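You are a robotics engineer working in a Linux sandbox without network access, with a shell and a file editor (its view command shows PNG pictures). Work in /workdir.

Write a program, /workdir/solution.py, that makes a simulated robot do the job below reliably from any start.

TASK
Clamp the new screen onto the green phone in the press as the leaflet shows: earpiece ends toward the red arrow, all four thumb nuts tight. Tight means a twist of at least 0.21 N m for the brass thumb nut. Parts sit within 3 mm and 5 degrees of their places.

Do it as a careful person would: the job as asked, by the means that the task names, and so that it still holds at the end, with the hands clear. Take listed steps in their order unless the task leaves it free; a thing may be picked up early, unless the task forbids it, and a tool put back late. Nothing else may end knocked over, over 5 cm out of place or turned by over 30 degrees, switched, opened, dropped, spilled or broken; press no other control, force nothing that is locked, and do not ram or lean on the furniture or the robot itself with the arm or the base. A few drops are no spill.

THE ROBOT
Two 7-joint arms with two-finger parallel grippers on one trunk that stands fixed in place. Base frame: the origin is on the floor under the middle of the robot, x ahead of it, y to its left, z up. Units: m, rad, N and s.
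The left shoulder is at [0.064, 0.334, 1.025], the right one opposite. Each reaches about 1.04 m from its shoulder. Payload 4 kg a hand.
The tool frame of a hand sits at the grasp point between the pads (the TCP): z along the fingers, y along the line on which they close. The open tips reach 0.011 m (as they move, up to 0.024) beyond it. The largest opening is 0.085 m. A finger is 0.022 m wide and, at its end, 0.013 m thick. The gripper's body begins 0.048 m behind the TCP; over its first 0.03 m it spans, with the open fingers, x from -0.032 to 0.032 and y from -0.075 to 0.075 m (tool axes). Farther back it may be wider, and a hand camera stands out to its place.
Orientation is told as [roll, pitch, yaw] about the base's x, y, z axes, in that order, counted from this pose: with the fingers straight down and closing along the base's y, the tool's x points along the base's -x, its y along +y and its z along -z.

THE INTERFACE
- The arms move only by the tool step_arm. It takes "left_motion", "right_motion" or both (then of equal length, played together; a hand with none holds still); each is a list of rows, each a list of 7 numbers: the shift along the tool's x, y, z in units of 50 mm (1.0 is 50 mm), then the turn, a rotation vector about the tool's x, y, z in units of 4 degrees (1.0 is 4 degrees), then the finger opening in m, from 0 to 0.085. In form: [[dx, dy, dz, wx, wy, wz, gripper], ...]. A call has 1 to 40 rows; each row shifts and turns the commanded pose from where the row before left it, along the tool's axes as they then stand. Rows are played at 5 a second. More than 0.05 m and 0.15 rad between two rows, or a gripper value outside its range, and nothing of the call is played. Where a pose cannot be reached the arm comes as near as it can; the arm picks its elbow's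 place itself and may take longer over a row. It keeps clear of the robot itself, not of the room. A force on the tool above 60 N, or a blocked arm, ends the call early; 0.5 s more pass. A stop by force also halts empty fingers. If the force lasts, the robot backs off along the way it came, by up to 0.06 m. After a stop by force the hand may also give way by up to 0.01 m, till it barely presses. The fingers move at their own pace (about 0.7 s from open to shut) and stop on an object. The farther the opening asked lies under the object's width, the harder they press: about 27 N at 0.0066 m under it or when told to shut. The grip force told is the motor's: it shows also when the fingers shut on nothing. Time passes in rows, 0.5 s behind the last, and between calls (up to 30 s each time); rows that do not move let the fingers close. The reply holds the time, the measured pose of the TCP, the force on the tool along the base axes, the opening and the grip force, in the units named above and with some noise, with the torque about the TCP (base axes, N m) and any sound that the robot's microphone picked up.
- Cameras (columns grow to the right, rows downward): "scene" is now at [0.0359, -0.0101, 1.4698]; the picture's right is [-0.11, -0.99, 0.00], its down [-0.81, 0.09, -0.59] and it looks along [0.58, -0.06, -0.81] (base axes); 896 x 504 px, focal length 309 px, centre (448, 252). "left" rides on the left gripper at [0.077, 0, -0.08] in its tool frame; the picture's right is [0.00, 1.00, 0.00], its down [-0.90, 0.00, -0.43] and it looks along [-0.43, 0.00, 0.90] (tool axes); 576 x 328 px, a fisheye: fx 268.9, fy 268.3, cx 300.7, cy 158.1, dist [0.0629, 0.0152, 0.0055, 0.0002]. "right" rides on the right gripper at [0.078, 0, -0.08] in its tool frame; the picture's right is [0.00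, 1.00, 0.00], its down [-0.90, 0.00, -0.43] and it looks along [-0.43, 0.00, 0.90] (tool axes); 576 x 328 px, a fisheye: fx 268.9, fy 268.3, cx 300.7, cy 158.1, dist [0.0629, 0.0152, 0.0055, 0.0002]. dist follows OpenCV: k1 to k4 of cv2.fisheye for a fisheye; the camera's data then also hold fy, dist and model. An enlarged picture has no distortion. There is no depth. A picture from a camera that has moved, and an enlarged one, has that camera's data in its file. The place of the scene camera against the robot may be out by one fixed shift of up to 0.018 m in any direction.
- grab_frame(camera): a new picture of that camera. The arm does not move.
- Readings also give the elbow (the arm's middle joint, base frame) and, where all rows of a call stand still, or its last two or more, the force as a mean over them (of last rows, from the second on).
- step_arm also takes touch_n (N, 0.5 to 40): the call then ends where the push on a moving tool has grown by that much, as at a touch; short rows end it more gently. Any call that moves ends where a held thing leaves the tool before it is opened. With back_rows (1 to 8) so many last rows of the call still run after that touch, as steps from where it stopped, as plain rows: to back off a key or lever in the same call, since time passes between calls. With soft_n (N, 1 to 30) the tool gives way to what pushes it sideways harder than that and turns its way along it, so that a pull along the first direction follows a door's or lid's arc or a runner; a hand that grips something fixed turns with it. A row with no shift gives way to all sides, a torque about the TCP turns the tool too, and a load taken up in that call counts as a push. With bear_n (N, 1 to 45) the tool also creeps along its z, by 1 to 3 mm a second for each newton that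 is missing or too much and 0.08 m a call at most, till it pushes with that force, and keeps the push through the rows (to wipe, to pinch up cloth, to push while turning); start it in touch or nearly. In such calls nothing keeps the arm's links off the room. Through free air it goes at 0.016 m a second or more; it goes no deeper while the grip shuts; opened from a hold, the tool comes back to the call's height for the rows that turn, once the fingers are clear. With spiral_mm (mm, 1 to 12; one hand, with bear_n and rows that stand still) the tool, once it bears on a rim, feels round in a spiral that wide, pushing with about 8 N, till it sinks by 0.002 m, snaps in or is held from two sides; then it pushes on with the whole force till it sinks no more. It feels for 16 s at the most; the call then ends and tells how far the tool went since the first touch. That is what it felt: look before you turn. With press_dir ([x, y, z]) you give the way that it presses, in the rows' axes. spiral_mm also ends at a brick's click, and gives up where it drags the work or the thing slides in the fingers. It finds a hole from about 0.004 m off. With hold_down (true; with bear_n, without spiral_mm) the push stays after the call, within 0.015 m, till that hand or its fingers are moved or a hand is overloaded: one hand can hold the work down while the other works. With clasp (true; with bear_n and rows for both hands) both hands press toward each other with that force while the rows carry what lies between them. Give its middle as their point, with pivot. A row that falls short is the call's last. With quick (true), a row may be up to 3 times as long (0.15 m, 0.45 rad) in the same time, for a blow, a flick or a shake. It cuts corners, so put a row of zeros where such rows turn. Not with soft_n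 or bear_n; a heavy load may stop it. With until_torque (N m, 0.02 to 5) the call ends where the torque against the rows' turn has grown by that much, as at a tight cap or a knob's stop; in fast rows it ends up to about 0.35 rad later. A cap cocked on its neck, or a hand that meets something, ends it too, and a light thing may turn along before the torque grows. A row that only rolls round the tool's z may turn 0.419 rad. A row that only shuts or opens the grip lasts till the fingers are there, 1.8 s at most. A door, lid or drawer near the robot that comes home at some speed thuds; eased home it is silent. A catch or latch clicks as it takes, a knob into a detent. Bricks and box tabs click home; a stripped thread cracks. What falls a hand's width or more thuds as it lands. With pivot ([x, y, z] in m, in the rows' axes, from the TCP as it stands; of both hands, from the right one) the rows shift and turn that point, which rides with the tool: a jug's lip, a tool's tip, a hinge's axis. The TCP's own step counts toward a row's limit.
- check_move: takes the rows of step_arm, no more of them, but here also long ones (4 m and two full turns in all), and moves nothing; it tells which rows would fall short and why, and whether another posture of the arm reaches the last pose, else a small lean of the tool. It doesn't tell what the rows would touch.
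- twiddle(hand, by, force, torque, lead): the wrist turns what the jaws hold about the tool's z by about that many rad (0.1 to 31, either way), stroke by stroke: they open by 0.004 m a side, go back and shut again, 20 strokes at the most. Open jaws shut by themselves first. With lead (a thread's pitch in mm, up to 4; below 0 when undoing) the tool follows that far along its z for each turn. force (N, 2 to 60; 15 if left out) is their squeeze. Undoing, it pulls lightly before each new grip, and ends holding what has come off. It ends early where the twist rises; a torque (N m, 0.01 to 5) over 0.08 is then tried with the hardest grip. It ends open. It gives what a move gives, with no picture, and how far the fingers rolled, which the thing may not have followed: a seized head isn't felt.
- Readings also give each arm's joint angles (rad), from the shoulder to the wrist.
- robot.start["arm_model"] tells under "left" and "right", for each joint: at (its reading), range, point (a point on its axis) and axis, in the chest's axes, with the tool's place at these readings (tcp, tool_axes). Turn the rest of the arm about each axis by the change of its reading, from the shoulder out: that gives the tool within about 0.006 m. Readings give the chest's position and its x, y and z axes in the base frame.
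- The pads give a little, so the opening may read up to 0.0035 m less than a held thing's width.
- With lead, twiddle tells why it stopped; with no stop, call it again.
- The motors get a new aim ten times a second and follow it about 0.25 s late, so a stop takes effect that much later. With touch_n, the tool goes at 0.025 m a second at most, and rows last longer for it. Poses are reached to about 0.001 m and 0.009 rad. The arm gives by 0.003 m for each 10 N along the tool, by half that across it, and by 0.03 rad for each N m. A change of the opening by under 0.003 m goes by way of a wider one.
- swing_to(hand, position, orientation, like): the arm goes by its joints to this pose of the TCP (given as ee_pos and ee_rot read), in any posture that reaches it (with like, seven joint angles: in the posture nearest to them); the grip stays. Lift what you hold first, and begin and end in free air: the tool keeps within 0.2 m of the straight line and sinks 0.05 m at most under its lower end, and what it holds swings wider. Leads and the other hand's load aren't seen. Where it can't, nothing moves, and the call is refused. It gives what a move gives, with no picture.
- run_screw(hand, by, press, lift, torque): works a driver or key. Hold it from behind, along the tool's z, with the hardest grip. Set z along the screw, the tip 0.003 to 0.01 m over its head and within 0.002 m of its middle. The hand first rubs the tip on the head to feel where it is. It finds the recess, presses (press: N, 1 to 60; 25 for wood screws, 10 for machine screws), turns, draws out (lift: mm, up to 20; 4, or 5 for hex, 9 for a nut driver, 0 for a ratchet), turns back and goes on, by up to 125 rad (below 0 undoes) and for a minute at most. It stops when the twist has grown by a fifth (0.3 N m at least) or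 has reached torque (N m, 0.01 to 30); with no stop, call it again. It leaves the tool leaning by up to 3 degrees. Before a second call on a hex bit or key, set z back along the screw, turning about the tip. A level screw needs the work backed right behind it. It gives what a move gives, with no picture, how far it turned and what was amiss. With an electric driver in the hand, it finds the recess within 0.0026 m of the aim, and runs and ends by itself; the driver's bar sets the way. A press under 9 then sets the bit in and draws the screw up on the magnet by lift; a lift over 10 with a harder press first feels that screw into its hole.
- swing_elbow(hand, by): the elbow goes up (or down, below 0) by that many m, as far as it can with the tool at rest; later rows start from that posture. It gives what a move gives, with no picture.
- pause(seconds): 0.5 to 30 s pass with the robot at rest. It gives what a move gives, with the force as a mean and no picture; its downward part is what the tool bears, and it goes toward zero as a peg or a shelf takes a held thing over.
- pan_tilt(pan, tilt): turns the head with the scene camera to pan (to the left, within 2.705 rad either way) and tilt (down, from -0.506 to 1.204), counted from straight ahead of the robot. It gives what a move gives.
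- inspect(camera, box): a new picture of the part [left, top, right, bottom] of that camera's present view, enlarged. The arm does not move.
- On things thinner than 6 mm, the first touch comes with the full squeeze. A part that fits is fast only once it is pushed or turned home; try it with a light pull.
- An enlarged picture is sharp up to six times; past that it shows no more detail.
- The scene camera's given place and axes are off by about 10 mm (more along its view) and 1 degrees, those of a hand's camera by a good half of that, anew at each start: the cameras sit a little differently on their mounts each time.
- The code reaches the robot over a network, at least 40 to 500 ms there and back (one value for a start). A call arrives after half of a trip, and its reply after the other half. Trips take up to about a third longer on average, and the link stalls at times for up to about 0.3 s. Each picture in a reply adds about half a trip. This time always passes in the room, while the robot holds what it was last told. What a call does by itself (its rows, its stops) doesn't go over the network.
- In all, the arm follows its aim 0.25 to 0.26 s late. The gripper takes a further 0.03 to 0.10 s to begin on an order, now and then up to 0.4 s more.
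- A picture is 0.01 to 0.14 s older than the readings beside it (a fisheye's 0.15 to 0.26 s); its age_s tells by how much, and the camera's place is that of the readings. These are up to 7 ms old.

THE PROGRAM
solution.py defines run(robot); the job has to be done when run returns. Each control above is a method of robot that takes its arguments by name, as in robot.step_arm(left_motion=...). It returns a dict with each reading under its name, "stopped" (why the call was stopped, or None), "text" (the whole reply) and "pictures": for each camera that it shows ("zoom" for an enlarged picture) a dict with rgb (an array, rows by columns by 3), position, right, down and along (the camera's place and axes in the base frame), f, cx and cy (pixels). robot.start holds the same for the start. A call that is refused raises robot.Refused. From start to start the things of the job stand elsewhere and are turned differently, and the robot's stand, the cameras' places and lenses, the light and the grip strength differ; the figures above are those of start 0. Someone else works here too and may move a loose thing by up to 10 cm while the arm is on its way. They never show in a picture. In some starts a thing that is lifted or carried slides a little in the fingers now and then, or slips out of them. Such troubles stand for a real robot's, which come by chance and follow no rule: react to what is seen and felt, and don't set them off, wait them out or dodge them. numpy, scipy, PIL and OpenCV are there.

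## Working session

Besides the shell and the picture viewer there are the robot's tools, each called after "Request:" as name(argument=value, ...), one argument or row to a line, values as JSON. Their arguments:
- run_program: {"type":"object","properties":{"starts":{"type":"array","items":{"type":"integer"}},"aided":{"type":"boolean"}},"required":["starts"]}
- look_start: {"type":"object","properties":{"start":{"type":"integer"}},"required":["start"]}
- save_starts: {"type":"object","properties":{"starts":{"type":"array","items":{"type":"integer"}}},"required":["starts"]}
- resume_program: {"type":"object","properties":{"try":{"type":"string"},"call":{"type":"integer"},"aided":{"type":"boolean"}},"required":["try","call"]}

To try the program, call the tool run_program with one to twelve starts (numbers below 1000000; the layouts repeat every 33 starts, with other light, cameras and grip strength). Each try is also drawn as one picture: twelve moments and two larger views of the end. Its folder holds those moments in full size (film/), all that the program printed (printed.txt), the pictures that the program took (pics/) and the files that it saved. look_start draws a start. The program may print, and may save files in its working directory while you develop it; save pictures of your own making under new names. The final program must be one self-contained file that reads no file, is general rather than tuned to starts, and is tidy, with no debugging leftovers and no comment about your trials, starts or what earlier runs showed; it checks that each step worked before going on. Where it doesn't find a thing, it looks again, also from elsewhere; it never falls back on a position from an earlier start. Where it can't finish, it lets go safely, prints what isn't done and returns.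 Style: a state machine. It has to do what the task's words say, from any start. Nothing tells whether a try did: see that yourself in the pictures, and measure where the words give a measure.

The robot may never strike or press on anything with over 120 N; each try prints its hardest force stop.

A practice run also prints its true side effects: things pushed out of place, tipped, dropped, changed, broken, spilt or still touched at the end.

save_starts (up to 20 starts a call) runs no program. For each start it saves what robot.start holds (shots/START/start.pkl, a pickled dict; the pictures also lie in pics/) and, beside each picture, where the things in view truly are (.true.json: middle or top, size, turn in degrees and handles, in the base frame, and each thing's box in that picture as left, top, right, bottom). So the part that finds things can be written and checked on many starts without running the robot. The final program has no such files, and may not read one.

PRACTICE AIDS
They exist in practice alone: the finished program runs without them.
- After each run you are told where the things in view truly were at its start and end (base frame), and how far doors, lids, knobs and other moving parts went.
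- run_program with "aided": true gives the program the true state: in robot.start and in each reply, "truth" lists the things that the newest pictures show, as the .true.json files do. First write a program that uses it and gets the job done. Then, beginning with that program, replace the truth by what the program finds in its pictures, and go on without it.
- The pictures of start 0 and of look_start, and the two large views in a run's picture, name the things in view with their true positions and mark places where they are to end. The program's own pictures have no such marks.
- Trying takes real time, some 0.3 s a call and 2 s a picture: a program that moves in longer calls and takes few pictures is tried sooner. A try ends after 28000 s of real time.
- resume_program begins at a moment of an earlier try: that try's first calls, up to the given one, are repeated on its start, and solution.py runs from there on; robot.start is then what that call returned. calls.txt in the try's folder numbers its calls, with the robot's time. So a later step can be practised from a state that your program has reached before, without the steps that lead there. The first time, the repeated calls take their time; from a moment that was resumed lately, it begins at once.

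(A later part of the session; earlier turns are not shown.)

```bash
cd /workdir; cat dev/35_kinds.py dev/40_survey.py dev/45_bench.py
```

```text
# ---------------------------------------------------------------- the things of the job

def four(x, y):
    return [(x, y), (-x, -y), (x, -y), (-x, y)]


class Hold:
    """Where fingers take a part, in mm: its width there, how far off its middle they may be, the top of
    the faces that they press on, how high their tips should be, and the least of those faces that will do."""

    def __init__(self, width, offset, top, tips, least):
        self.width, self.offset, self.top, self.tips, self.least = np.array([width, offset, top, tips, least]) * MM


class Kind:
    """What one sort of thing is like, in its own frame: the origin under its middle, x along it, z up.

    blocks:  its shape, as boxes (x, y, half length, half width, top), the whole footprint first.
    patches: its looks from above, as (colour class, weight, x, y, half length, half width, rim);
             with a rim, the patch is the band of that width round the box.
    alike:   the turn, in degrees, after which it looks the same (0: it is round).
    hold:    how a loose one is gripped; lean: how far, in rad, it is apt to lie out of level.
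    """

    def __init__(self, name, blocks, patches, outlines, alike, hold=None, lean=1e-5):
        self.name, self.outlines, self.alike, self.hold, self.lean = name, outlines, alike, hold, lean
        self.blocks = np.array(blocks, float) * MM
        self.patches = [(colour, weight, *(np.array(box) * MM)) for colour, weight, *box in patches]
        self.half, self.height = self.blocks[0, 2:4], self.blocks[:, 4].max()


PRESS_FLOOR = 12 * MM
STUDS = np.array(four(56, 48)) * MM
STUD_TOP = PRESS_FLOOR + 36.6 * MM

PRESS = Kind(
    "press",
    [(0, 0, 94, 65, 12)] + [(x, y, 7, 7, 32) for x, y in four(56, 48)] + [(x, y, 4, 4, 49) for x, y in four(56, 48)]
    + [(x, y, 3, 10, 27) for x, y in four(64, 26)] + [(x, y, 10, 3, 27) for x, y in four(57, 33)],
    [("dark", 0.4, 0, 0, 92, 63, 0), ("grey", 0.6, 0, 0, 92, 63, 0), ("red", 0.2, 78, 0, 5, 8, 0),
     ("grey", -0.7, 0, 0, 102, 73, 15)],
    [Outline(*rectangle(0.0945, 0.0656, PRESS_FLOOR, 0.008, spacing=0.008), "warm", -1, wall=PRESS_FLOOR),
     Outline(*circles(four(0.084, 0.055), 0.00323, PRESS_FLOOR + 0.001), "light", 1, fine=True),
     Outline(*polygon([(0.0892, 0), (0.073, 0.01317), (0.073, -0.01317)], PRESS_FLOOR, 0.002), "red", 1, fine=True),
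     Outline(*rectangle(0.0056, 0.0351, PRESS_FLOOR, 0.0015, (-0.08105, 0), 0.005), "light", 1, fine=True),
     Outline(*circles(STUDS, 0.007, PRESS_FLOOR + 0.020), "light", 1, fine=True),
     Outline(*circles(STUDS, 0.003, STUD_TOP, 8), "light", 1, fine=True)],
    alike=360)

RACK = Kind(
    "rack",
    [(0, 0, 148, 90, 3)] + [(x, y, 3.5, 23, 11) for x, y in four(34, 46) + four(114, 46)],
    [("blue", 1.3, 0, 0, 148, 90, 0), ("blue", -2.0, 0, 0, 150, 92, 20)],
    [Outline(*rectangle(0.1478, 0.0898, 0.003, 0.008, spacing=0.010), "blue", 1, wall=0.003)],
    alike=180)

PAD = Kind(
    "pad",
    [(0, 0, 60.5, 29.5, 5)],
    [("orange", 1.0, 0, 0, 58, 27, 0), ("orange", -0.6, 0, 0, 64, 33, 10)],
    [Outline(*rectangle(0.0605, 0.0295, 0.0047, 0.005), "red", 1, wall=0.0035)],
    alike=180, hold=Hold(59, 24, 5, -0.2, 1.5), lean=0.15)

PHONE = Kind(
    "phone",
    [(0, 0, 60.5, 29.5, 9)],
    [("pale", 0.4, 41, 0, 14, 24, 0), ("pale", 0.2, -47, 10, 9, 14, 0), ("pale", -0.4, -5, 0, 24, 17, 0),
     ("grey", 0.3, -5, 0, 28, 25, 0), ("orange", 0.15, -42, -13, 5, 6, 0), ("pale", -0.6, 0, 0, 64, 33, 10)],
    [Outline(*rectangle(0.05843, 0.02745, 0.0078, 0.005, spacing=0.006), "light", 1),
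     Outline(*rectangle(0.02894, 0.02116, 0.0077, 0.002, (-0.00486, 0)), "light", -1),
     Outline(*rectangle(0.0060, 0.0073, 0.0077, 0.0015, (-0.04224, -0.0132)), "warm", 1, fine=True),
     Outline(*circles([(0.05196, -0.0159)], 0.002, 0.0078, 8), "light", -1, fine=True)],
    alike=360, hold=Hold(59, 24, 9, 1.5, 2.5), lean=0.15)

SCREEN = Kind(
    "screen",
    [(0, 0, 58.8, 27.9, 3.2)],
    [("pale", 0.3, 52, 0, 6, 25, 0), ("pale", 0.3, -52, 0, 6, 25, 0), ("dark", 0.4, 0, 0, 42, 22, 0),
     ("grey", 0.2, 0, 0, 56, 26, 0), ("pale", -0.6, 0, 0, 62, 31, 10)],
    [Outline(*rectangle(0.05827, 0.02774, 0.0032, 0.005, spacing=0.006), "light", 1, wall=0.0003),
     Outline(*rectangle(0.04531, 0.02533, 0.0032, 0.002, (-0.0004, 0), 0.005), "light", -1),
     Outline(*rectangle(0.00132, 0.00775, 0.0032, 0.001, (0.05154, 0), 0.002), "light", -1, fine=True),
     Outline(*circles([(0.05154, -0.016)], 0.0016, 0.0032, 8), "light", -1, fine=True)],
    alike=360, hold=Hold(55.8, 24, 3.2, -0.5, 0.9), lean=0.15)

PLATE = Kind(
    "plate",
    [(0, 0, 70, 61, 7), (0, 0, 26, 9, 34)],
    [("dark", 0.6, 0, 0, 23, 6, 0), ("dark", -0.8, 0, 0, 36, 22, 12), ("glass", 0.5, 0, 0, 36, 22, 34),
     ("glass", -0.3, 0, 0, 74, 65, 10)],
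    [Outline(*rectangle(0.0701, 0.0611, 0.007, 0.004, spacing=0.006), "warm", -1, wall=0.007),
     Outline(*rectangle(0.02577, 0.0088, 0.0317, 0.004, spacing=0.003), "light", -1, wall=0.024),
     Outline(*circles(STUDS, 0.0048, 0.0), "warm", 1, wall=-0.007, fine=True)],
    alike=180, hold=Hold(17.5, 0, 32, 11, 12), lean=0.05)

NUT = Kind(
    "nut",
    [(0, 0, 14, 14, 15)],
    [("brass", 1.1, 0, 0, 4, 4, 7), ("brass", -1.0, 0, 0, 19, 19, 7)],
    [Outline(*circles([(0, 0)], 0.0135, 0.0152, 40), "warm", 1, wall=0.010, rough=0.0005),
     Outline(*circles([(0, 0)], 0.0039, 0.0152, 20), "light", -1, fine=True)],
    alike=0, hold=Hold(27.5, 0, 15, 3, 6), lean=0.02)


class Thing:
    """One thing of some kind, where it was last seen."""

    def __init__(self, kind, pose):
        self.kind, self.outlines = kind, kind.outlines
        self.match, self.matches = 0.0, []
        self.covers = []
        self.inspected = False
        self.twist = 0.0
        self.expect(pose)

    def expect(self, pose, shift=0.05, lift=None, lean=None, yaw=0.3):
        """Starts the next fit from this pose, trusting it to about these amounts."""
        self.pose = self.expected = pose
        lift = lift or (0.0003 + 0.06 * self.kind.lean)
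        lean = lean or self.kind.lean
        self.doubt = np.array([shift, shift, lift, lean, lean, yaw if self.kind.alike else 1e-5])

    def pin(self):
        """Holds it where it is in the fits to come."""
        self.expected, self.doubt = self.pose, FIXED

    def footprint(self, z=0.0, margin=0.0, spacing=0.01):
        """Points all over it at this height of its own."""
        x, y = (np.linspace(-h - margin, h + margin, 2 + int(2 * h / spacing)) for h in self.kind.half)
        return self.pose.to_outer(corners(x, y, [z]))

    def offset_from(self, place):
        """The step from the place to it, leaving out turns after which it looks the same."""
        period = self.kind.alike or 1e-6
        alike = period * np.round(wrap(self.pose.yaw - place.yaw) / period)
        return Pose(place.p, place.R @ turn("z", alike)).step_to(self.pose)

    def hull(self, margin=0.0):
        x, y = ((-h - margin, h + margin) for h in self.kind.half)
        return self.pose.to_outer(corners(x, y, (0, self.kind.height)))

# ---------------------------------------------------------------- finding things on the bench

class Chart:
    """A level grid over the bench."""
    LOW, HIGH = np.array([0.20, -0.80]), np.array([1.05, 0.40])

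    def __init__(self, cell):
        self.cell = cell
        self.x, self.y = (np.arange(low, high, cell) for low, high in zip(self.LOW, self.HIGH))
        self.shape = len(self.x), len(self.y)

    def points(self, z):
        return corners(self.x, self.y, [z]).reshape(*self.shape, 3)

    def index(self, points):
        cells = np.round((np.asarray(points)[..., :2] - self.LOW) / self.cell).astype(int)
        return np.clip(cells[..., 0], 0, self.shape[0] - 1), np.clip(cells[..., 1], 0, self.shape[1] - 1)

    def region(self, points):
        mask = np.zeros(self.shape, np.uint8)
        cells = (points[:, 1::-1] - self.LOW[::-1]) / self.cell
        cv2.fillConvexPoly(mask, cv2.convexHull(np.round(16 * cells).astype(np.int32)), 1, shift=4)
        return mask > 0


COARSE, FINE = Chart(2.5 * MM), Chart(1 * MM)


def ramp(values, none, full):
    return np.clip((values - none) / (full - none), 0, 1)


def balance(view, level):
    """Sets the camera's gains by the bench, the commonest strong warm colour in the picture."""
    view.eye.gain = np.ones(3)
    colours, seen = view.from_above(COARSE.points(level))
    colours = colours[seen & (colours.min(axis=2) > 15)]
    tints = np.log(colours[:, [0, 2]] / colours[:, 1:2])
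    counts, reds, blues = np.histogram2d(*tints.T, bins=80, range=[(-0.8, 0.8), (-1.1, 0.5)])
    counts = cv2.GaussianBlur(counts, (0, 0), 1.0)
    peaks = np.argwhere((counts == cv2.dilate(counts, np.ones((5, 5)))) & (counts > 0.25 * counts.max()))
    red, blue = min(peaks, key=lambda peak: peak[1] - 0.3 * peak[0])
    bench = np.abs(tints - (reds[red] + 0.01, blues[blue] + 0.01)).max(axis=1) < 0.04
    view.eye.gain = BENCH_COLOUR / np.median(colours[bench], axis=0)


def colour_classes(views, level):
    """Maps of how much each spot of the bench looks orange, blue, brass and so on."""
    maps, seen = [], []
    for view in views:
        colours, shown = view.from_above(COARSE.points(level + 6 * MM))
        logs = np.log((cv2.blur(colours, (2, 2), anchor=(0, 0)) + 4) / (BENCH_COLOUR + 4)).astype(np.float32)
        red, blue, light = logs[..., 0] - logs[..., 1], logs[..., 2] - logs[..., 1], logs[..., 1]
        grey = ramp(blue, 0.12, 0.24) * ramp(red, -0.5, -0.35) * ramp(red, 0.25, 0.1)
        maps.append({
            "orange": ramp(red, 0.12, 0.26) * ramp(blue, 0.05, -0.1),
            "blue": ramp(red, -0.3, -0.5) * ramp(blue, 0.2, 0.4),
            "red": ramp(red, 0.3, 0.5) * ramp(blue, -0.1, 0.1),
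            "brass": ramp(blue, -0.15, -0.45) * ramp(red, 0.6, 0.45),
            "glass": ramp(blue, 0.04, 0.11) * ramp(red, -0.45, -0.3) * ramp(light, -0.7, -0.5),
            "grey": grey,
            "pale": grey * ramp(light, -0.1, 0.15),
            "dark": grey * ramp(light, -0.1, -0.35),
            "bench": ramp(np.hypot(red, blue), 0.14, 0.09) * ramp(light, -0.9, -0.7),
            "light": light,
        })
        seen.append(shown)
    classes = {"seen": np.any(seen, axis=0)}
    for name in maps[0]:
        layers = np.array([layer[name] for layer in maps]) * seen
        mean = layers.sum(axis=0) / np.maximum(np.sum(seen, axis=0), 1)
        classes[name] = (layers.max(axis=0) if name in ("brass", "bench") else mean).astype(np.float32)
    return classes


def likely_places(kind, classes, level, count):
    """The best few (likeness, pose) for this kind of thing."""
    reach = int(np.hypot(*kind.half) / COARSE.cell) + 12
    offsets = corners(*[np.arange(-reach, reach + 1) * COARSE.cell] * 2, [0]).reshape(2 * reach + 1, -1, 3)
    yaws = np.arange(0, max(kind.alike, 1), 7.5)
    likeness = np.zeros((len(yaws), *COARSE.shape), np.float32)
    for layer, yaw in zip(likeness, yaws):
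        inner, kernels = offsets @ turn("z", yaw), {}
        for colour, weight, x, y, half_x, half_y, rim in kind.patches:
            beyond = np.maximum(np.abs(inner[..., 0] - x) - half_x, np.abs(inner[..., 1] - y) - half_y)
            patch = ramp(beyond - rim, 1 * MM, -1 * MM) - (rim > 0) * ramp(beyond, 1 * MM, -1 * MM)
            kernels[colour] = kernels.get(colour, 0) + weight * patch / patch.sum()
        for colour, kernel in kernels.items():
            layer += cv2.filter2D(classes[colour], -1, kernel.astype(np.float32), borderType=cv2.BORDER_CONSTANT)
    best, places = likeness.max(axis=0), []
    for _ in range(count):
        i, j = np.unravel_index(best.argmax(), best.shape)
        pose = Pose([COARSE.x[i], COARSE.y[j], level], turn("z", yaws[likeness[:, i, j].argmax()]))
        places.append((float(best[i, j]), pose))
        cv2.circle(best, (int(j), int(i)), int(1.5 * kind.half[1] / COARSE.cell), -1.0, -1)
    return places


def identify(kind, pose, views):
    """The thing of this kind near this pose, lying whichever way round suits the pictures best."""
    views = [view for view in views if view.shows(Thing(kind, pose).footprint()).mean() > 0.7]
    tries = []
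    for yaw in (0, 180) if kind.alike == 360 else (0,):
        thing = Thing(kind, Pose(pose.p, pose.R @ turn("z", yaw)))
        if views:
            fit([thing], views, np.array([8, 8, 6, 6, 4, 4, 3, 3, 2, 2]) * MM, loose_views=False)
        tries.append(thing)
    return max(tries, key=lambda thing: thing.match)


def fixture_in(view, kind, near):
    """The press or the rack as one picture alone shows it, with the camera where it is now believed to sit."""
    fixture = Thing(kind, near)
    search(fixture, view, 35 * MM, lifts=np.arange(-24, 25, 4) * MM, yaws=(-2, -1, 0, 1, 2))
    fixture.expect(fixture.pose, lift=0.02, lean=0.02)
    fit([fixture], [view], CLOSE_FIT[2:], loose_views=False)
    return fixture


def calibrate(fixture, views):
    """Finds the camera's mount, and the fixture as far as it is in doubt, from several pictures of it."""
    eye = views[0].eye
    sightings = [(view, fixture_in(view, fixture.kind, fixture.pose)) for view in views]
    sightings = [(view.tool, view.camera.inverse() @ seen.pose) for view, seen in sightings if seen.match > 0.5]
    if len(sightings) < 2:
        return False

    def misfit(x):
        mount, pose = LENS.nudged(x[:6]), fixture.expected.nudged(x[6:] * fixture.doubt)
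        gaps = [pose.step_to(tool @ mount @ seen) / ([MM] * 3 + [0.01] * 3) for tool, seen in sightings]
        return np.concatenate([*gaps, x[:6] / MOUNT_DOUBT, x[6:]])

    x = least_squares(misfit, np.zeros(12), loss="soft_l1").x
    eye.mount, fixture.pose = LENS.nudged(x[:6]), fixture.expected.nudged(x[6:] * fixture.doubt)
    fit([fixture], views, np.array([3, 2, 2, 1.5, 1, 1, 1]) * MM, loose_mount=True)
    return np.sum(fixture.matches > 0.55) >= max(2, len(views) - 1)

# ---------------------------------------------------------------- what is known of the bench

LEAFLET_ORDER = [PAD, PHONE, SCREEN, PAD, PLATE, NUT, NUT, NUT, NUT]
RISE = {PAD: 5 * MM, PHONE: 7 * MM, SCREEN: 3.2 * MM, PLATE: 7 * MM}    # from a part's seat to the next one's
NUT_SEAT = PRESS_FLOOR + sum(RISE[kind] for kind in LEAFLET_ORDER if kind is not NUT)


class Relief:
    """The heights of all that stands on the bench, for testing where a hand can be."""

    def __init__(self, bench, without=()):
        self.heights = (bench.level + bench.clutter).astype(np.float32)
        for thing in bench.things():
            if not any(thing is other for other in without):
                for x, y, half_x, half_y, top in thing.kind.blocks:
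                    self.add_face(thing.pose.to_outer(corners((x - half_x, x + half_x), (y - half_y, y + half_y), [top])),
                                  thing.pose.R[:, 2])
        self.close = cv2.dilate(self.heights, np.ones((3, 3)))
        self.roomy = cv2.dilate(self.heights, np.ones((21, 21)))

    def add_face(self, face, normal):
        i, j = np.nonzero(FINE.region(face))
        z = face[0, 2] - ((FINE.x[i] - face[0, 0]) * normal[0] + (FINE.y[j] - face[0, 1]) * normal[1]) / normal[2]
        self.heights[i, j] = np.maximum(self.heights[i, j], z)

    def under(self, points):
        return self.heights[FINE.index(points)]

    def depth(self, points, roomy=False):
        """How deep the deepest of these points lies in things (below 0: how clear they all are)."""
        return np.max((self.roomy if roomy else self.close)[FINE.index(points)] - points[..., 2], axis=-1)

    def flat_spots(self, half_x, half_y):
        """The middles of all level patches of this size."""
        window = np.ones((2 * int(half_x / FINE.cell) + 1, 2 * int(half_y / FINE.cell) + 1))
        top, bottom = cv2.dilate(self.heights, window), cv2.erode(self.heights, window)
        i, j = 5 * np.array(np.nonzero(((top - bottom < 0.5 * MM) & (top > 0.0) & (top < 2.0))[::5, ::5]))
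        return np.c_[FINE.x[i], FINE.y[j], top[i, j]]


class Bench:
    """The press, the rack, the loose parts, those already put in, and all else that is in the way."""

    def __init__(self, press):
        self.press, self.rack = press, None
        self.loose, self.stack = [], []
        self.wall = -np.inf
        self.clutter = np.zeros(FINE.shape)

    @property
    def level(self):
        return self.press.pose.p[2]

    def things(self):
        return [self.press, *filter(None, [self.rack]), *self.stack, *self.loose]

    def seat(self):
        """Where the next part of the leaflet belongs; for a nut, where it meets its stud."""
        kind = LEAFLET_ORDER[len(self.stack)]
        if kind is SCREEN:
            return self.stack[-1].pose @ Pose(RISE[PHONE] * UP)
        if kind is NUT:
            return self.press.pose @ Pose([*STUDS[sum(part.kind is NUT for part in self.stack)], STUD_TOP])
        return self.press.pose @ Pose((PRESS_FLOOR + sum(RISE[part.kind] for part in self.stack)) * UP)

    def in_the_way(self, part):
        """The loose parts that lie on this one, or where it and the fingers are to go."""
        room = {PLATE: (0.085, 0.075), NUT: (0.0, 0.0)}.get(part.kind, (0.066, 0.048))

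        def overlaps(other, pose, half):
            return np.any(np.all(np.abs(pose.to_inner(other.footprint(spacing=0.004))[:, :2]) < half, axis=1))

        return [other for other in self.loose if other is not part and (
            overlaps(other, self.press.pose, room)
            or overlaps(other, part.pose, part.kind.half - 3 * MM) and other.pose.p[2] > part.pose.p[2])]

    def survey(self, views):
        classes = colour_classes(views, self.level)
        self.rack = self.rack or next(iter(self.find(RACK, 1, classes, views)), None)
        self.loose = []
        wanted = LEAFLET_ORDER[len(self.stack):]
        self.loose = [thing for kind in dict.fromkeys(wanted)
                      for thing in self.find(kind, wanted.count(kind), classes, views)]
        self.chart_clutter(classes)

    def find(self, kind, count, classes, views):
        relief, found = Relief(self), []
        for likeness, pose in likely_places(kind, classes, self.level, LEAFLET_ORDER.count(kind) + 3):
            if likeness < 0.5 or sum(score > 1.3 for score, _ in found) >= count:
                break
            if kind.hold:
                support = np.median(relief.under(Thing(kind, pose).footprint()))
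                pose.p[2] = np.clip(support, self.level, self.level + STUD_TOP) + 0.02 * kind.lean
            thing = identify(kind, pose, views)
            known = [other for other in self.stack + [other for _, other in found] if other.kind is kind]
            if all(np.linalg.norm(thing.pose.p - other.pose.p) > 0.012 for other in known):
                found.append((0.5 * likeness + thing.match, thing))
        return [thing for score, thing in sorted(found, key=lambda pair: -pair[0]) if score > 1.05][:count]

    def chart_clutter(self, classes):
        """Finds the side wall, the bench's near edge, and whatever else is neither bench nor a known thing."""
        row, column = COARSE.index(self.press.pose.p)
        across = np.median(classes["light"][row - 50:row + 70], axis=0)
        crease = cv2.blur(across[None], (17, 1))[0] - across
        seen = cv2.erode(classes["seen"][row].astype(np.uint8)[None], np.ones((1, 21)))[0]
        crease = (crease * seen)[:column - 45]
        self.wall = COARSE.y[crease.argmax()] if crease.max() > 0.08 else -np.inf
        bare = classes["bench"] * ramp(classes["light"], -0.5, -0.2)
        along = bare[:row - 35, COARSE.y > self.wall].mean(axis=1)
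        edge = COARSE.x[2 + np.argmax(along[4:] - along[:-4])]

        odd = classes["bench"] < 0.3
        odd[(COARSE.x < edge + 0.01)[:, None] | (COARSE.y < self.wall + 0.02)] = False
        for thing in self.things():
            odd[COARSE.region(thing.hull(margin=0.008 + 0.2 * thing.kind.height))] = False
        odd = cv2.morphologyEx(odd.astype(np.uint8), cv2.MORPH_OPEN, np.ones((6, 6)))
        _, labels, stats, _ = cv2.connectedComponentsWithStats(odd)
        standing = (stats[labels, cv2.CC_STAT_AREA] * COARSE.cell ** 2 > 0.015) & (COARSE.x > COARSE.x[row])[:, None]
        standing = np.logical_or.accumulate(standing & (odd > 0) & classes["seen"], axis=0)
        heights = np.where(standing, 0.28, 0.025 * odd)
        self.clutter = heights[COARSE.index(FINE.points(0))]
        self.clutter[FINE.x < edge] = -2.0
        self.clutter[:, FINE.y < self.wall] = 2.0
```

```bash
cd /workdir; cat dev/50_arm.py dev/55_plan.py
```

```text
# ---------------------------------------------------------------- the arms

UPPER_ARM, FOREARM, HAND_LENGTH = 0.4208, 0.3144, 0.3095
WIDE = 0.085
ELBOW_ROOM = 0.10


def facing(yaw, pitch=0.0, roll=0.0):
    """Tool axes: fingers down and the camera behind them (toward the robot) at yaw 0."""
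    return turn("z", yaw) @ turn("y", pitch) @ turn("x", roll) @ DOWNWARD


class Chain:
    """The joints of one arm, for choosing postures with the elbow up."""

    def __init__(self, model, chest):
        self.at = np.array(model["at"])
        self.points = np.array(model["point"]) + chest
        self.axes = unit(np.array(model["axis"], float))
        self.limits = np.array(model["range"])
        self.tool = Pose(np.array(model["tcp"]) + chest, np.array(model["tool_axes"]).T)
        self.shoulder = np.r_[self.points[0, :2], self.points[1, 2]]

    def forward(self, angles):
        frame, points, axes = Pose(), [], []
        turns = spin(self.axes * (angles - self.at)[:, None])
        for point, axis, R in zip(self.points, self.axes, turns):
            points.append(frame.to_outer(point))
            axes.append(frame.R @ axis)
            frame = frame @ Pose(point - R @ point, R)
        return frame @ self.tool, np.array(points), np.array(axes)

    def solve(self, goal, seed, swivel):
        angles = np.array(seed, float)
        for _ in range(60):
            tool, points, axes = self.forward(angles)
            error = np.r_[tool.step_to(goal), swivel - angles[2]]
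            if np.abs(error).max() < 5e-4:
                return angles
            jacobian = np.vstack([np.cross(axes, tool.p - points).T, axes.T, np.eye(7)[2]])
            step = jacobian.T @ np.linalg.solve(jacobian @ jacobian.T + 1e-4 * np.eye(7), error)
            angles += step * min(1.0, 0.5 / np.abs(step).max())
        return None

    def stretch(self, p, R):
        """The share of the arm's full length that these tool poses take."""
        return np.linalg.norm(p - HAND_LENGTH * R[..., 2] - self.shoulder, axis=-1) / (UPPER_ARM + FOREARM)

    def posture(self, goals, wall=-np.inf):
        """Joint angles for the first goal from which the others follow, the elbow off the wall; or None."""
        toward = goals[0].p - self.shoulder
        seed = [np.arctan2(toward[1], toward[0]) * self.axes[0, 2], 0.6, 0, 1.3, 0, 1.2, 0]
        for swivel in (0.0, 0.35, -0.35, 0.7, -0.7):
            path = [self.solve(goals[0], seed, swivel)]
            if path[0] is None:
                return None
            path[0][6] = np.radians(wrap(np.degrees(path[0][6])))
            for goal in goals[1:]:
                if path[-1] is not None:
                    path.append(self.solve(goal, path[-1], swivel))
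            if (path[-1] is not None and self.forward(path[0])[1][3, 1] > wall + ELBOW_ROOM
                    and np.all((path > self.limits[:, 0] + 0.1) & (path < self.limits[:, 1] - 0.1))):
                return path[0]
        return None


class Arm:
    """One arm, its gripper and its camera. It keeps track of the commanded pose."""

    def __init__(self, robot, name):
        self.robot, self.name = robot, name
        self.reply = robot.start
        self.chain = Chain(robot.start["arm_model"][name], np.array(robot.start["chest position"]))
        self.lens = robot.start["pictures"][name]
        self.eye = Eye()
        self.aim = self.measured
        self.opening = WIDE

    def reading(self, what):
        return self.reply[f"{self.name}_{what}"]

    @property
    def measured(self):
        return Pose(self.reading("ee_pos"), Rotation.from_euler("xyz", self.reading("ee_rot")).as_matrix() @ DOWNWARD)

    @property
    def joints(self):
        return np.array(self.reading("joint angles"))

    @property
    def width(self):
        return self.reading("gripper_width")

    def rows(self, start, goal, pace):
        step = start.step_to(goal)
        count = int(max(1, np.ceil(np.linalg.norm(step[:3]) / pace), np.ceil(np.linalg.norm(step[3:]) / 0.12)))
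        rows = []
        for i in range(count):
            R = start.nudged(step * i / count).R
            rows.append([*(R.T @ step[:3] / count / 0.05), *(np.degrees(R.T @ step[3:] / count) / 4), self.opening])
        return rows

    def play(self, rows, **options):
        rows = [[float(value) for value in row] for row in rows]
        for first in range(0, len(rows), 40):
            self.reply = self.robot.step_arm(**{f"{self.name}_motion": rows[first:first + 40]}, **options)
            if self.reply["stopped"]:
                return False
        return True

    def still(self, count):
        return [[0, 0, 0, 0, 0, 0, self.opening]] * count

    def move(self, *goals, pace=0.04, rest=1, **options):
        """Straight lines through the goals. Tells whether the last one was reached."""
        lines = list(zip([self.aim, *goals], goals))
        rows = [row for start, goal in lines for row in self.rows(start, goal, pace)]
        arrived = self.play(rows + self.still(rest), **options) and "out of reach" not in self.reply["text"]
        self.aim = goals[-1] if arrived else self.stopped_on(lines)
        return arrived

    def stopped_on(self, lines):
        """The commanded pose after a stop: it lies on the lines, as far along as the tool got."""
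        lever = np.array([1, 1, 1, 0.1, 0.1, 0.1])
        aim, least = self.measured, 4 * MM
        for start, goal in lines:
            line, gone = start.step_to(goal) * lever, start.step_to(self.measured) * lever
            along = line * np.clip(gone @ line / max(line @ line, 1e-12), 0, 1)
            if np.linalg.norm(gone - along) <= least:
                aim, least = start.nudged(along / lever), np.linalg.norm(gone - along)
        return aim

    def bear(self, *goals, force):
        """Goes through the goals while pressing straight down."""
        self.move(*goals, pace=0.003, bear_n=force, press_dir=(self.aim.R.T @ -UP).tolist())
        self.aim = self.aim.shifted((self.measured.p[2] - self.aim.p[2]) * UP)

    def twiddle(self, by, lead, torque):
        """Screws down what lies between the fingers. Tells the twist at which it stopped (0: it did not)."""
        self.reply = self.robot.twiddle(hand=self.name, by=float(by), lead=lead / MM, torque=torque)
        self.aim, self.opening = self.measured, min(self.width, WIDE)
        why = self.reply["stopped"] or ""
        told = re.search(r"about (\d+\.\d+) N m", why)
        return torque if "torque asked for" in why else float(told.group(1)) if told else 0.0

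    def swing(self, goal, like=None):
        like = self.chain.posture([goal]) if like is None else like
        if like is None:
            return False
        angles = Rotation.from_matrix(goal.R @ DOWNWARD).as_euler("xyz")
        try:
            self.reply = self.robot.swing_to(hand=self.name, position=goal.p.tolist(),
                                             orientation=angles.tolist(), like=like.tolist())
        except self.robot.Refused:
            return False
        self.aim = self.measured if self.reply["stopped"] else goal
        return not self.reply["stopped"]

    def grip(self, opening):
        self.opening = opening
        self.play(self.still(1))

    def look(self, points):
        """An enlarged picture that takes in these points."""
        inner = (self.aim @ self.eye.mount).to_inner(points)
        across = np.hypot(inner[:, 0], inner[:, 1])
        angle = np.arctan2(across, inner[:, 2])
        bent = angle * np.polyval([*self.lens["dist"][::-1], 1.0], angle ** 2)
        pixels = inner[:, :2] * (self.lens["f"] * bent / np.maximum(across, 1e-9))[:, None]
        pixels += (self.lens["cx"], self.lens["cy"])
        height, width = self.lens["rgb"].shape[:2]
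        low = np.clip(pixels.min(0), 0, (width - 40, height - 40))
        high = np.clip(pixels.max(0), low + 40, (width, height))
        return self.enlarge([*low, *high])

    def enlarge(self, box):
        picture = self.robot.inspect(camera=self.name, box=[int(v) for v in box])["pictures"]["zoom"]
        axes = Rotation.from_matrix(np.array([picture["right"], picture["down"], picture["along"]]).T).as_matrix()
        by_camera = Pose(picture["position"], axes) @ LENS.inverse()
        tool = by_camera.nudged(by_camera.step_to(self.measured) / 2)
        tool = tool.shifted(0.4 * (self.aim.p - tool.p))
        return View(picture, tool, self.eye, self.width)


def viewpoint(target, distance, R, below=0.0):
    """The tool pose with axes R whose camera has the target this far ahead (and `below` rad down)."""
    camera = R @ LENS.R
    place = np.array(target) - distance * (camera @ (0, np.sin(below), np.cos(below)))
    return Pose(place - R @ LENS.p, R)


# ---------------------------------------------------------------- choosing grasps and ways

CRUISE = 0.068          # finger tips and loads travel this high over the bench, above the studs
GIVE = 1.0 * MM         # finger tips may be aimed this far into what a part lies on
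FULL_STRETCH = 0.988


def finger_points(opening):
    """Points on the outside of the two fingers' ends, in the tool frame, for one or many openings."""
    side = np.vstack([corners(np.linspace(-11, 11, 5), (0, 4, 8), [0])]
                     + [corners(np.linspace(-half, half, 5), [thick], [-back])
                        for back, half, thick in ((8, 11, 13), (20, 12, 15), (31, 14, 17))]) * MM
    opening = np.asarray(opening)[..., None]
    side = side + np.stack([0 * opening, opening / 2, tip_reach(opening)], axis=-1)
    return np.concatenate([side, side * (1, -1, 1)], axis=-2)


def hand_points():
    """Points on the knuckles, the gripper's body, the camera and the wrist, in the tool frame."""
    knuckles = corners((-16, 0, 16), (-62, -45, 45, 62), [-24])
    body = corners((-26, -9, 9, 26), np.linspace(-68, 68, 8), [-46])
    camera = corners((45, 62, 79, 96), (-20, 0, 20), (-62, -105))
    wrist = [circles([(0, 0)], radius, z, 12)[0] for radius, z in ((36, -90), (44, -150), (46, -230), (50, -330))]
    return np.vstack([knuckles, body, camera, *wrist]) * MM


HAND = hand_points()


def carried(p, R, points):
    """Points given in many frames at once, in the base frame."""
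    return p[:, None] + points @ R.transpose(0, 2, 1)


def over(pose, lowest, height):
    """The pose lifted straight up till a point now at `lowest` is at `height`."""
    return pose.shifted(max(height - lowest, 0.02) * UP)


class Grasp:
    """A way to get a part to a goal: the arm, its tool in the part's frame and the opening to come down with.

    With `slides`, the part is not gripped but drawn along under the finger tips.
    """

    def __init__(self, arm, tool, opening, goal, cost=0.0, slides=False):
        self.arm, self.tool, self.opening, self.goal, self.cost, self.slides = arm, tool, opening, goal, cost, slides

    def at(self, pose):
        return pose @ self.tool

    def hover(self, pose, level):
        tool = self.at(pose)
        return over(tool, tool.to_outer(finger_points(self.opening))[:, 2].min(), level + CRUISE)


def ways_to_hold(part, relief):
    """All tool poses in the part's frame in which the fingers get enough of it, with their openings and costs."""
    kind, hold = part.kind, part.kind.hold
    slab = hold.offset > 0
    options = np.array(np.meshgrid(
        (0, 180) if kind.alike else np.arange(0, 360, 15),
        (0, -10, 10, -18, 18) if slab else [0],
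        (0, -6, 6, -12, 12, -18, 18, -25, 25, -32, 32),
        (0, -1.5, 1.5, -3, 3, -5, 5) if slab else (0, -6, 6, -12, 12),
        np.unique(np.linspace(-hold.offset, hold.offset, 7)),
        (2 * MM, 3.5 * MM) if slab else (3 * MM, 6 * MM))).reshape(6, -1)
    yaw, skew, pitch, roll, offset, gap = options
    R = Rotation.from_euler("ZYX", np.c_[yaw + skew, pitch, roll], degrees=True).as_matrix() @ DOWNWARD
    first_touch = hold.width / np.cos(np.radians(skew)) + 0.022 * np.tan(np.radians(np.abs(skew)))
    opening = first_touch + 2 * gap
    p = -tip_reach(hold.width) * R[:, :, 2]
    p[:, 0] += offset
    p[:, 2] += hold.tips + 0.011 * np.abs(R[:, 2, 0]) - hold.width / 2 * np.abs(R[:, 2, 1])

    world_R = part.pose.R @ R
    fingers = np.concatenate([finger_points(opening), finger_points(np.full_like(opening, hold.width))], axis=1)
    lift = np.maximum(relief.depth(carried(part.pose.to_outer(p), world_R, fingers)) - GIVE, 0)
    p[:, 2] += lift
    bite = hold.top - hold.tips - lift - tip_reach(hold.width) + tip_reach(first_touch)
    free = relief.depth(carried(part.pose.to_outer(p), world_R, HAND), roomy=True) < -4 * MM

    fussy = 4 if kind is SCREEN else 1
    cost = (6 * (1 - bite / (hold.top - hold.tips)) ** 2 + 0.5 * fussy * (pitch / 15) ** 2 + 0.4 * (roll / (2 + 4 * (not slab))) ** 2
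            + fussy * (skew / 10) ** 2 + 0.5 * (offset / 0.02) ** 2 + 0.5 * (gap == gap.min()))
    good = free & (bite >= hold.least)
    return p[good], R[good], opening[good], cost[good]


def half_turn(tool, about):
    """Tool poses along half a turn clockwise round the upright through a point."""
    return [Pose(about, turn("z", -angle)) @ tool.shifted(-about) for angle in range(0, 181, 6)]


def onward(kind, tool, goal, level):
    """The tool poses that follow on one another once a part is over its goal."""
    on_stud = kind is NUT and goal.p[2] > level + NUT_SEAT
    return half_turn(tool, goal.p)[::15] if on_stud else [tool]


def plan_grasp(arms, part, goals, bench, without=()):
    """The best grasp that takes the part to one of the goals, given as (pose, extra cost); or None."""
    relief = Relief(bench, without=[part, *without])
    if relief.depth(part.footprint(part.kind.blocks[0, 4], margin=-3 * MM) + 1.5 * MM * UP) > 0:
        return None
    p, R, opening, cost = ways_to_hold(part, relief)
    fingers, choices = finger_points(opening), []

    def unease(arm, pose):
        world_p, world_R = pose.to_outer(p) + 0.05 * UP, pose.R @ R
        stretch = arm.chain.stretch(world_p, world_R)
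        return np.where(stretch < FULL_STRETCH, ramp(stretch, 0.96, 1.0) + 0.1 * (1 - world_R[:, 0, 0]), np.inf)

    for goal, extra in goals:
        world_p, world_R = goal.to_outer(p), goal.R @ R
        fits = ((relief.depth(carried(world_p, world_R, fingers)) < 4 * MM)
                & (relief.depth(carried(world_p, world_R, HAND), roomy=True) < -4 * MM))
        if part.kind is NUT and extra == 0:
            fits &= R[:, 2, 2] < -0.9999
        for arm in arms:
            other_hand = (arm.name == "left") * (1 if extra or part.kind in (PAD, PHONE) else 6)
            total = np.where(fits, cost + extra + other_hand + unease(arm, part.pose) + unease(arm, goal), np.inf)
            choices += [Grasp(arm, Pose(p[i], R[i]), opening[i], goal, total[i])
                        for i in np.argsort(total)[:12] if np.isfinite(total[i])]
    for grasp in sorted(choices, key=lambda grasp: grasp.cost):
        paths = ([grasp.hover(part.pose, bench.level), grasp.at(part.pose)],
                 [grasp.hover(grasp.goal, bench.level), *onward(part.kind, grasp.at(grasp.goal), grasp.goal, bench.level)])
        if all(grasp.arm.chain.posture(path, bench.wall) is not None for path in paths):
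            return grasp
    return None


def plan_slide(arms, part, shift, bench):
    """A way to draw the part along by this level shift with the finger tips on its top; or None."""
    relief, goal = Relief(bench, without=[part]), part.pose.shifted(shift)
    opening = 0.025 if part.kind.hold.offset else 0.004
    top = min(part.kind.height, part.kind.hold.top)
    for pitch in (0, 12, -12, 25, -25):
        for arm in arms:
            for yaw in sorted(range(0, 360, 45), key=lambda yaw: abs(wrap(part.pose.yaw + yaw - arm.aim.yaw - 180))):
                R = facing(yaw, pitch)
                tool = Pose((top + 0.011 * abs(R[2, 0])) * UP - tip_reach(opening) * R[:, 2], R)
                grasp = Grasp(arm, tool, opening, goal, slides=True)
                path = [grasp.hover(part.pose, bench.level), grasp.at(part.pose), grasp.at(goal)]
                if (all(relief.depth(pose.to_outer(HAND), roomy=True) < -4 * MM
                        and relief.depth(pose.to_outer(finger_points(opening))) < 0 for pose in path)
                        and arm.chain.posture(path, bench.wall) is not None):
                    return grasp
    return None


def plan_making_room(arms, part, goals, bench):
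    """The shortest slide after which the part can be gripped; or None."""
    relief = Relief(bench, without=[part])
    underside = part.footprint(margin=-2 * MM, spacing=0.003)
    for distance in (0.015, 0.03, 0.05, 0.08):
        for angle in range(0, 360, 45):
            shift = distance * turn("z", part.pose.yaw + angle)[:, 0]
            swept = np.vstack([underside + share * shift for share in np.linspace(0, 1, 9)])
            moved = Thing(part.kind, part.pose.shifted(shift))
            if (relief.depth(swept) < max(relief.depth(underside), 0) + 1.5 * MM
                    and relief.under(moved.footprint()).min() > bench.level - MM
                    and plan_grasp(arms, moved, goals, bench, without=[part])):
                slide = plan_slide(arms, part, shift, bench)
                if slide:
                    return slide
    return None


def spare_places(part, bench):
    """A few level places near the press where the part may be put down and easily taken again."""
    relief, press = Relief(bench, without=[part]), bench.press.pose
    half_x, half_y = part.kind.half
    places = []
    for yaw, room in ((0, (half_x + 0.01, half_y + 0.018)), (90, (half_y + 0.018, half_x + 0.01))):
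        places += [Pose(p, turn("z", yaw)) for p in relief.flat_spots(*room) if p[2] < bench.level + 5 * MM]
    if bench.rack and part.kind.hold.offset:
        slots = [bench.rack.pose @ Pose([x, y, RACK.height]) for x, y in four(0.074, 0.046)]
        places += [slot for slot in slots if relief.depth(Thing(part.kind, slot).footprint(margin=0.012, spacing=0.005)) < MM]
    chosen = []
    for place in sorted(places, key=lambda place: np.linalg.norm(place.p - press.p + (0.05, 0, 0))):
        if len(chosen) < 4 and all(np.linalg.norm(place.p - other.p) > 0.05 for other in chosen + [part.pose]):
            chosen.append(place)
    return [(Pose(place.p, place.R @ turn("z", yaw)), 3 + 4 * np.linalg.norm(place.p - press.p))
            for place in chosen for yaw in (0, 180)]


def way_is_clear(arm, postures, load, relief, wall):
    """Whether the hand, its load and the elbow clear everything while the joints turn from posture to posture."""
    fine = np.vstack([finger_points(arm.opening), load])
    for first, last in zip(postures, postures[1:]):
        depths = []
        for share in np.linspace(0, 1, 25):
            tool, joints, _ = arm.chain.forward(first + share * (last - first))
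            depths.append(max(relief.depth(tool.to_outer(np.vstack([HAND, fine])), roomy=True),
                              wall + ELBOW_ROOM - 0.03 - joints[3, 1]))
        if max(depths) > max(-0.012, min(depths[0], 0.0), min(depths[-1], 0.0)):
            return False
    return True
```

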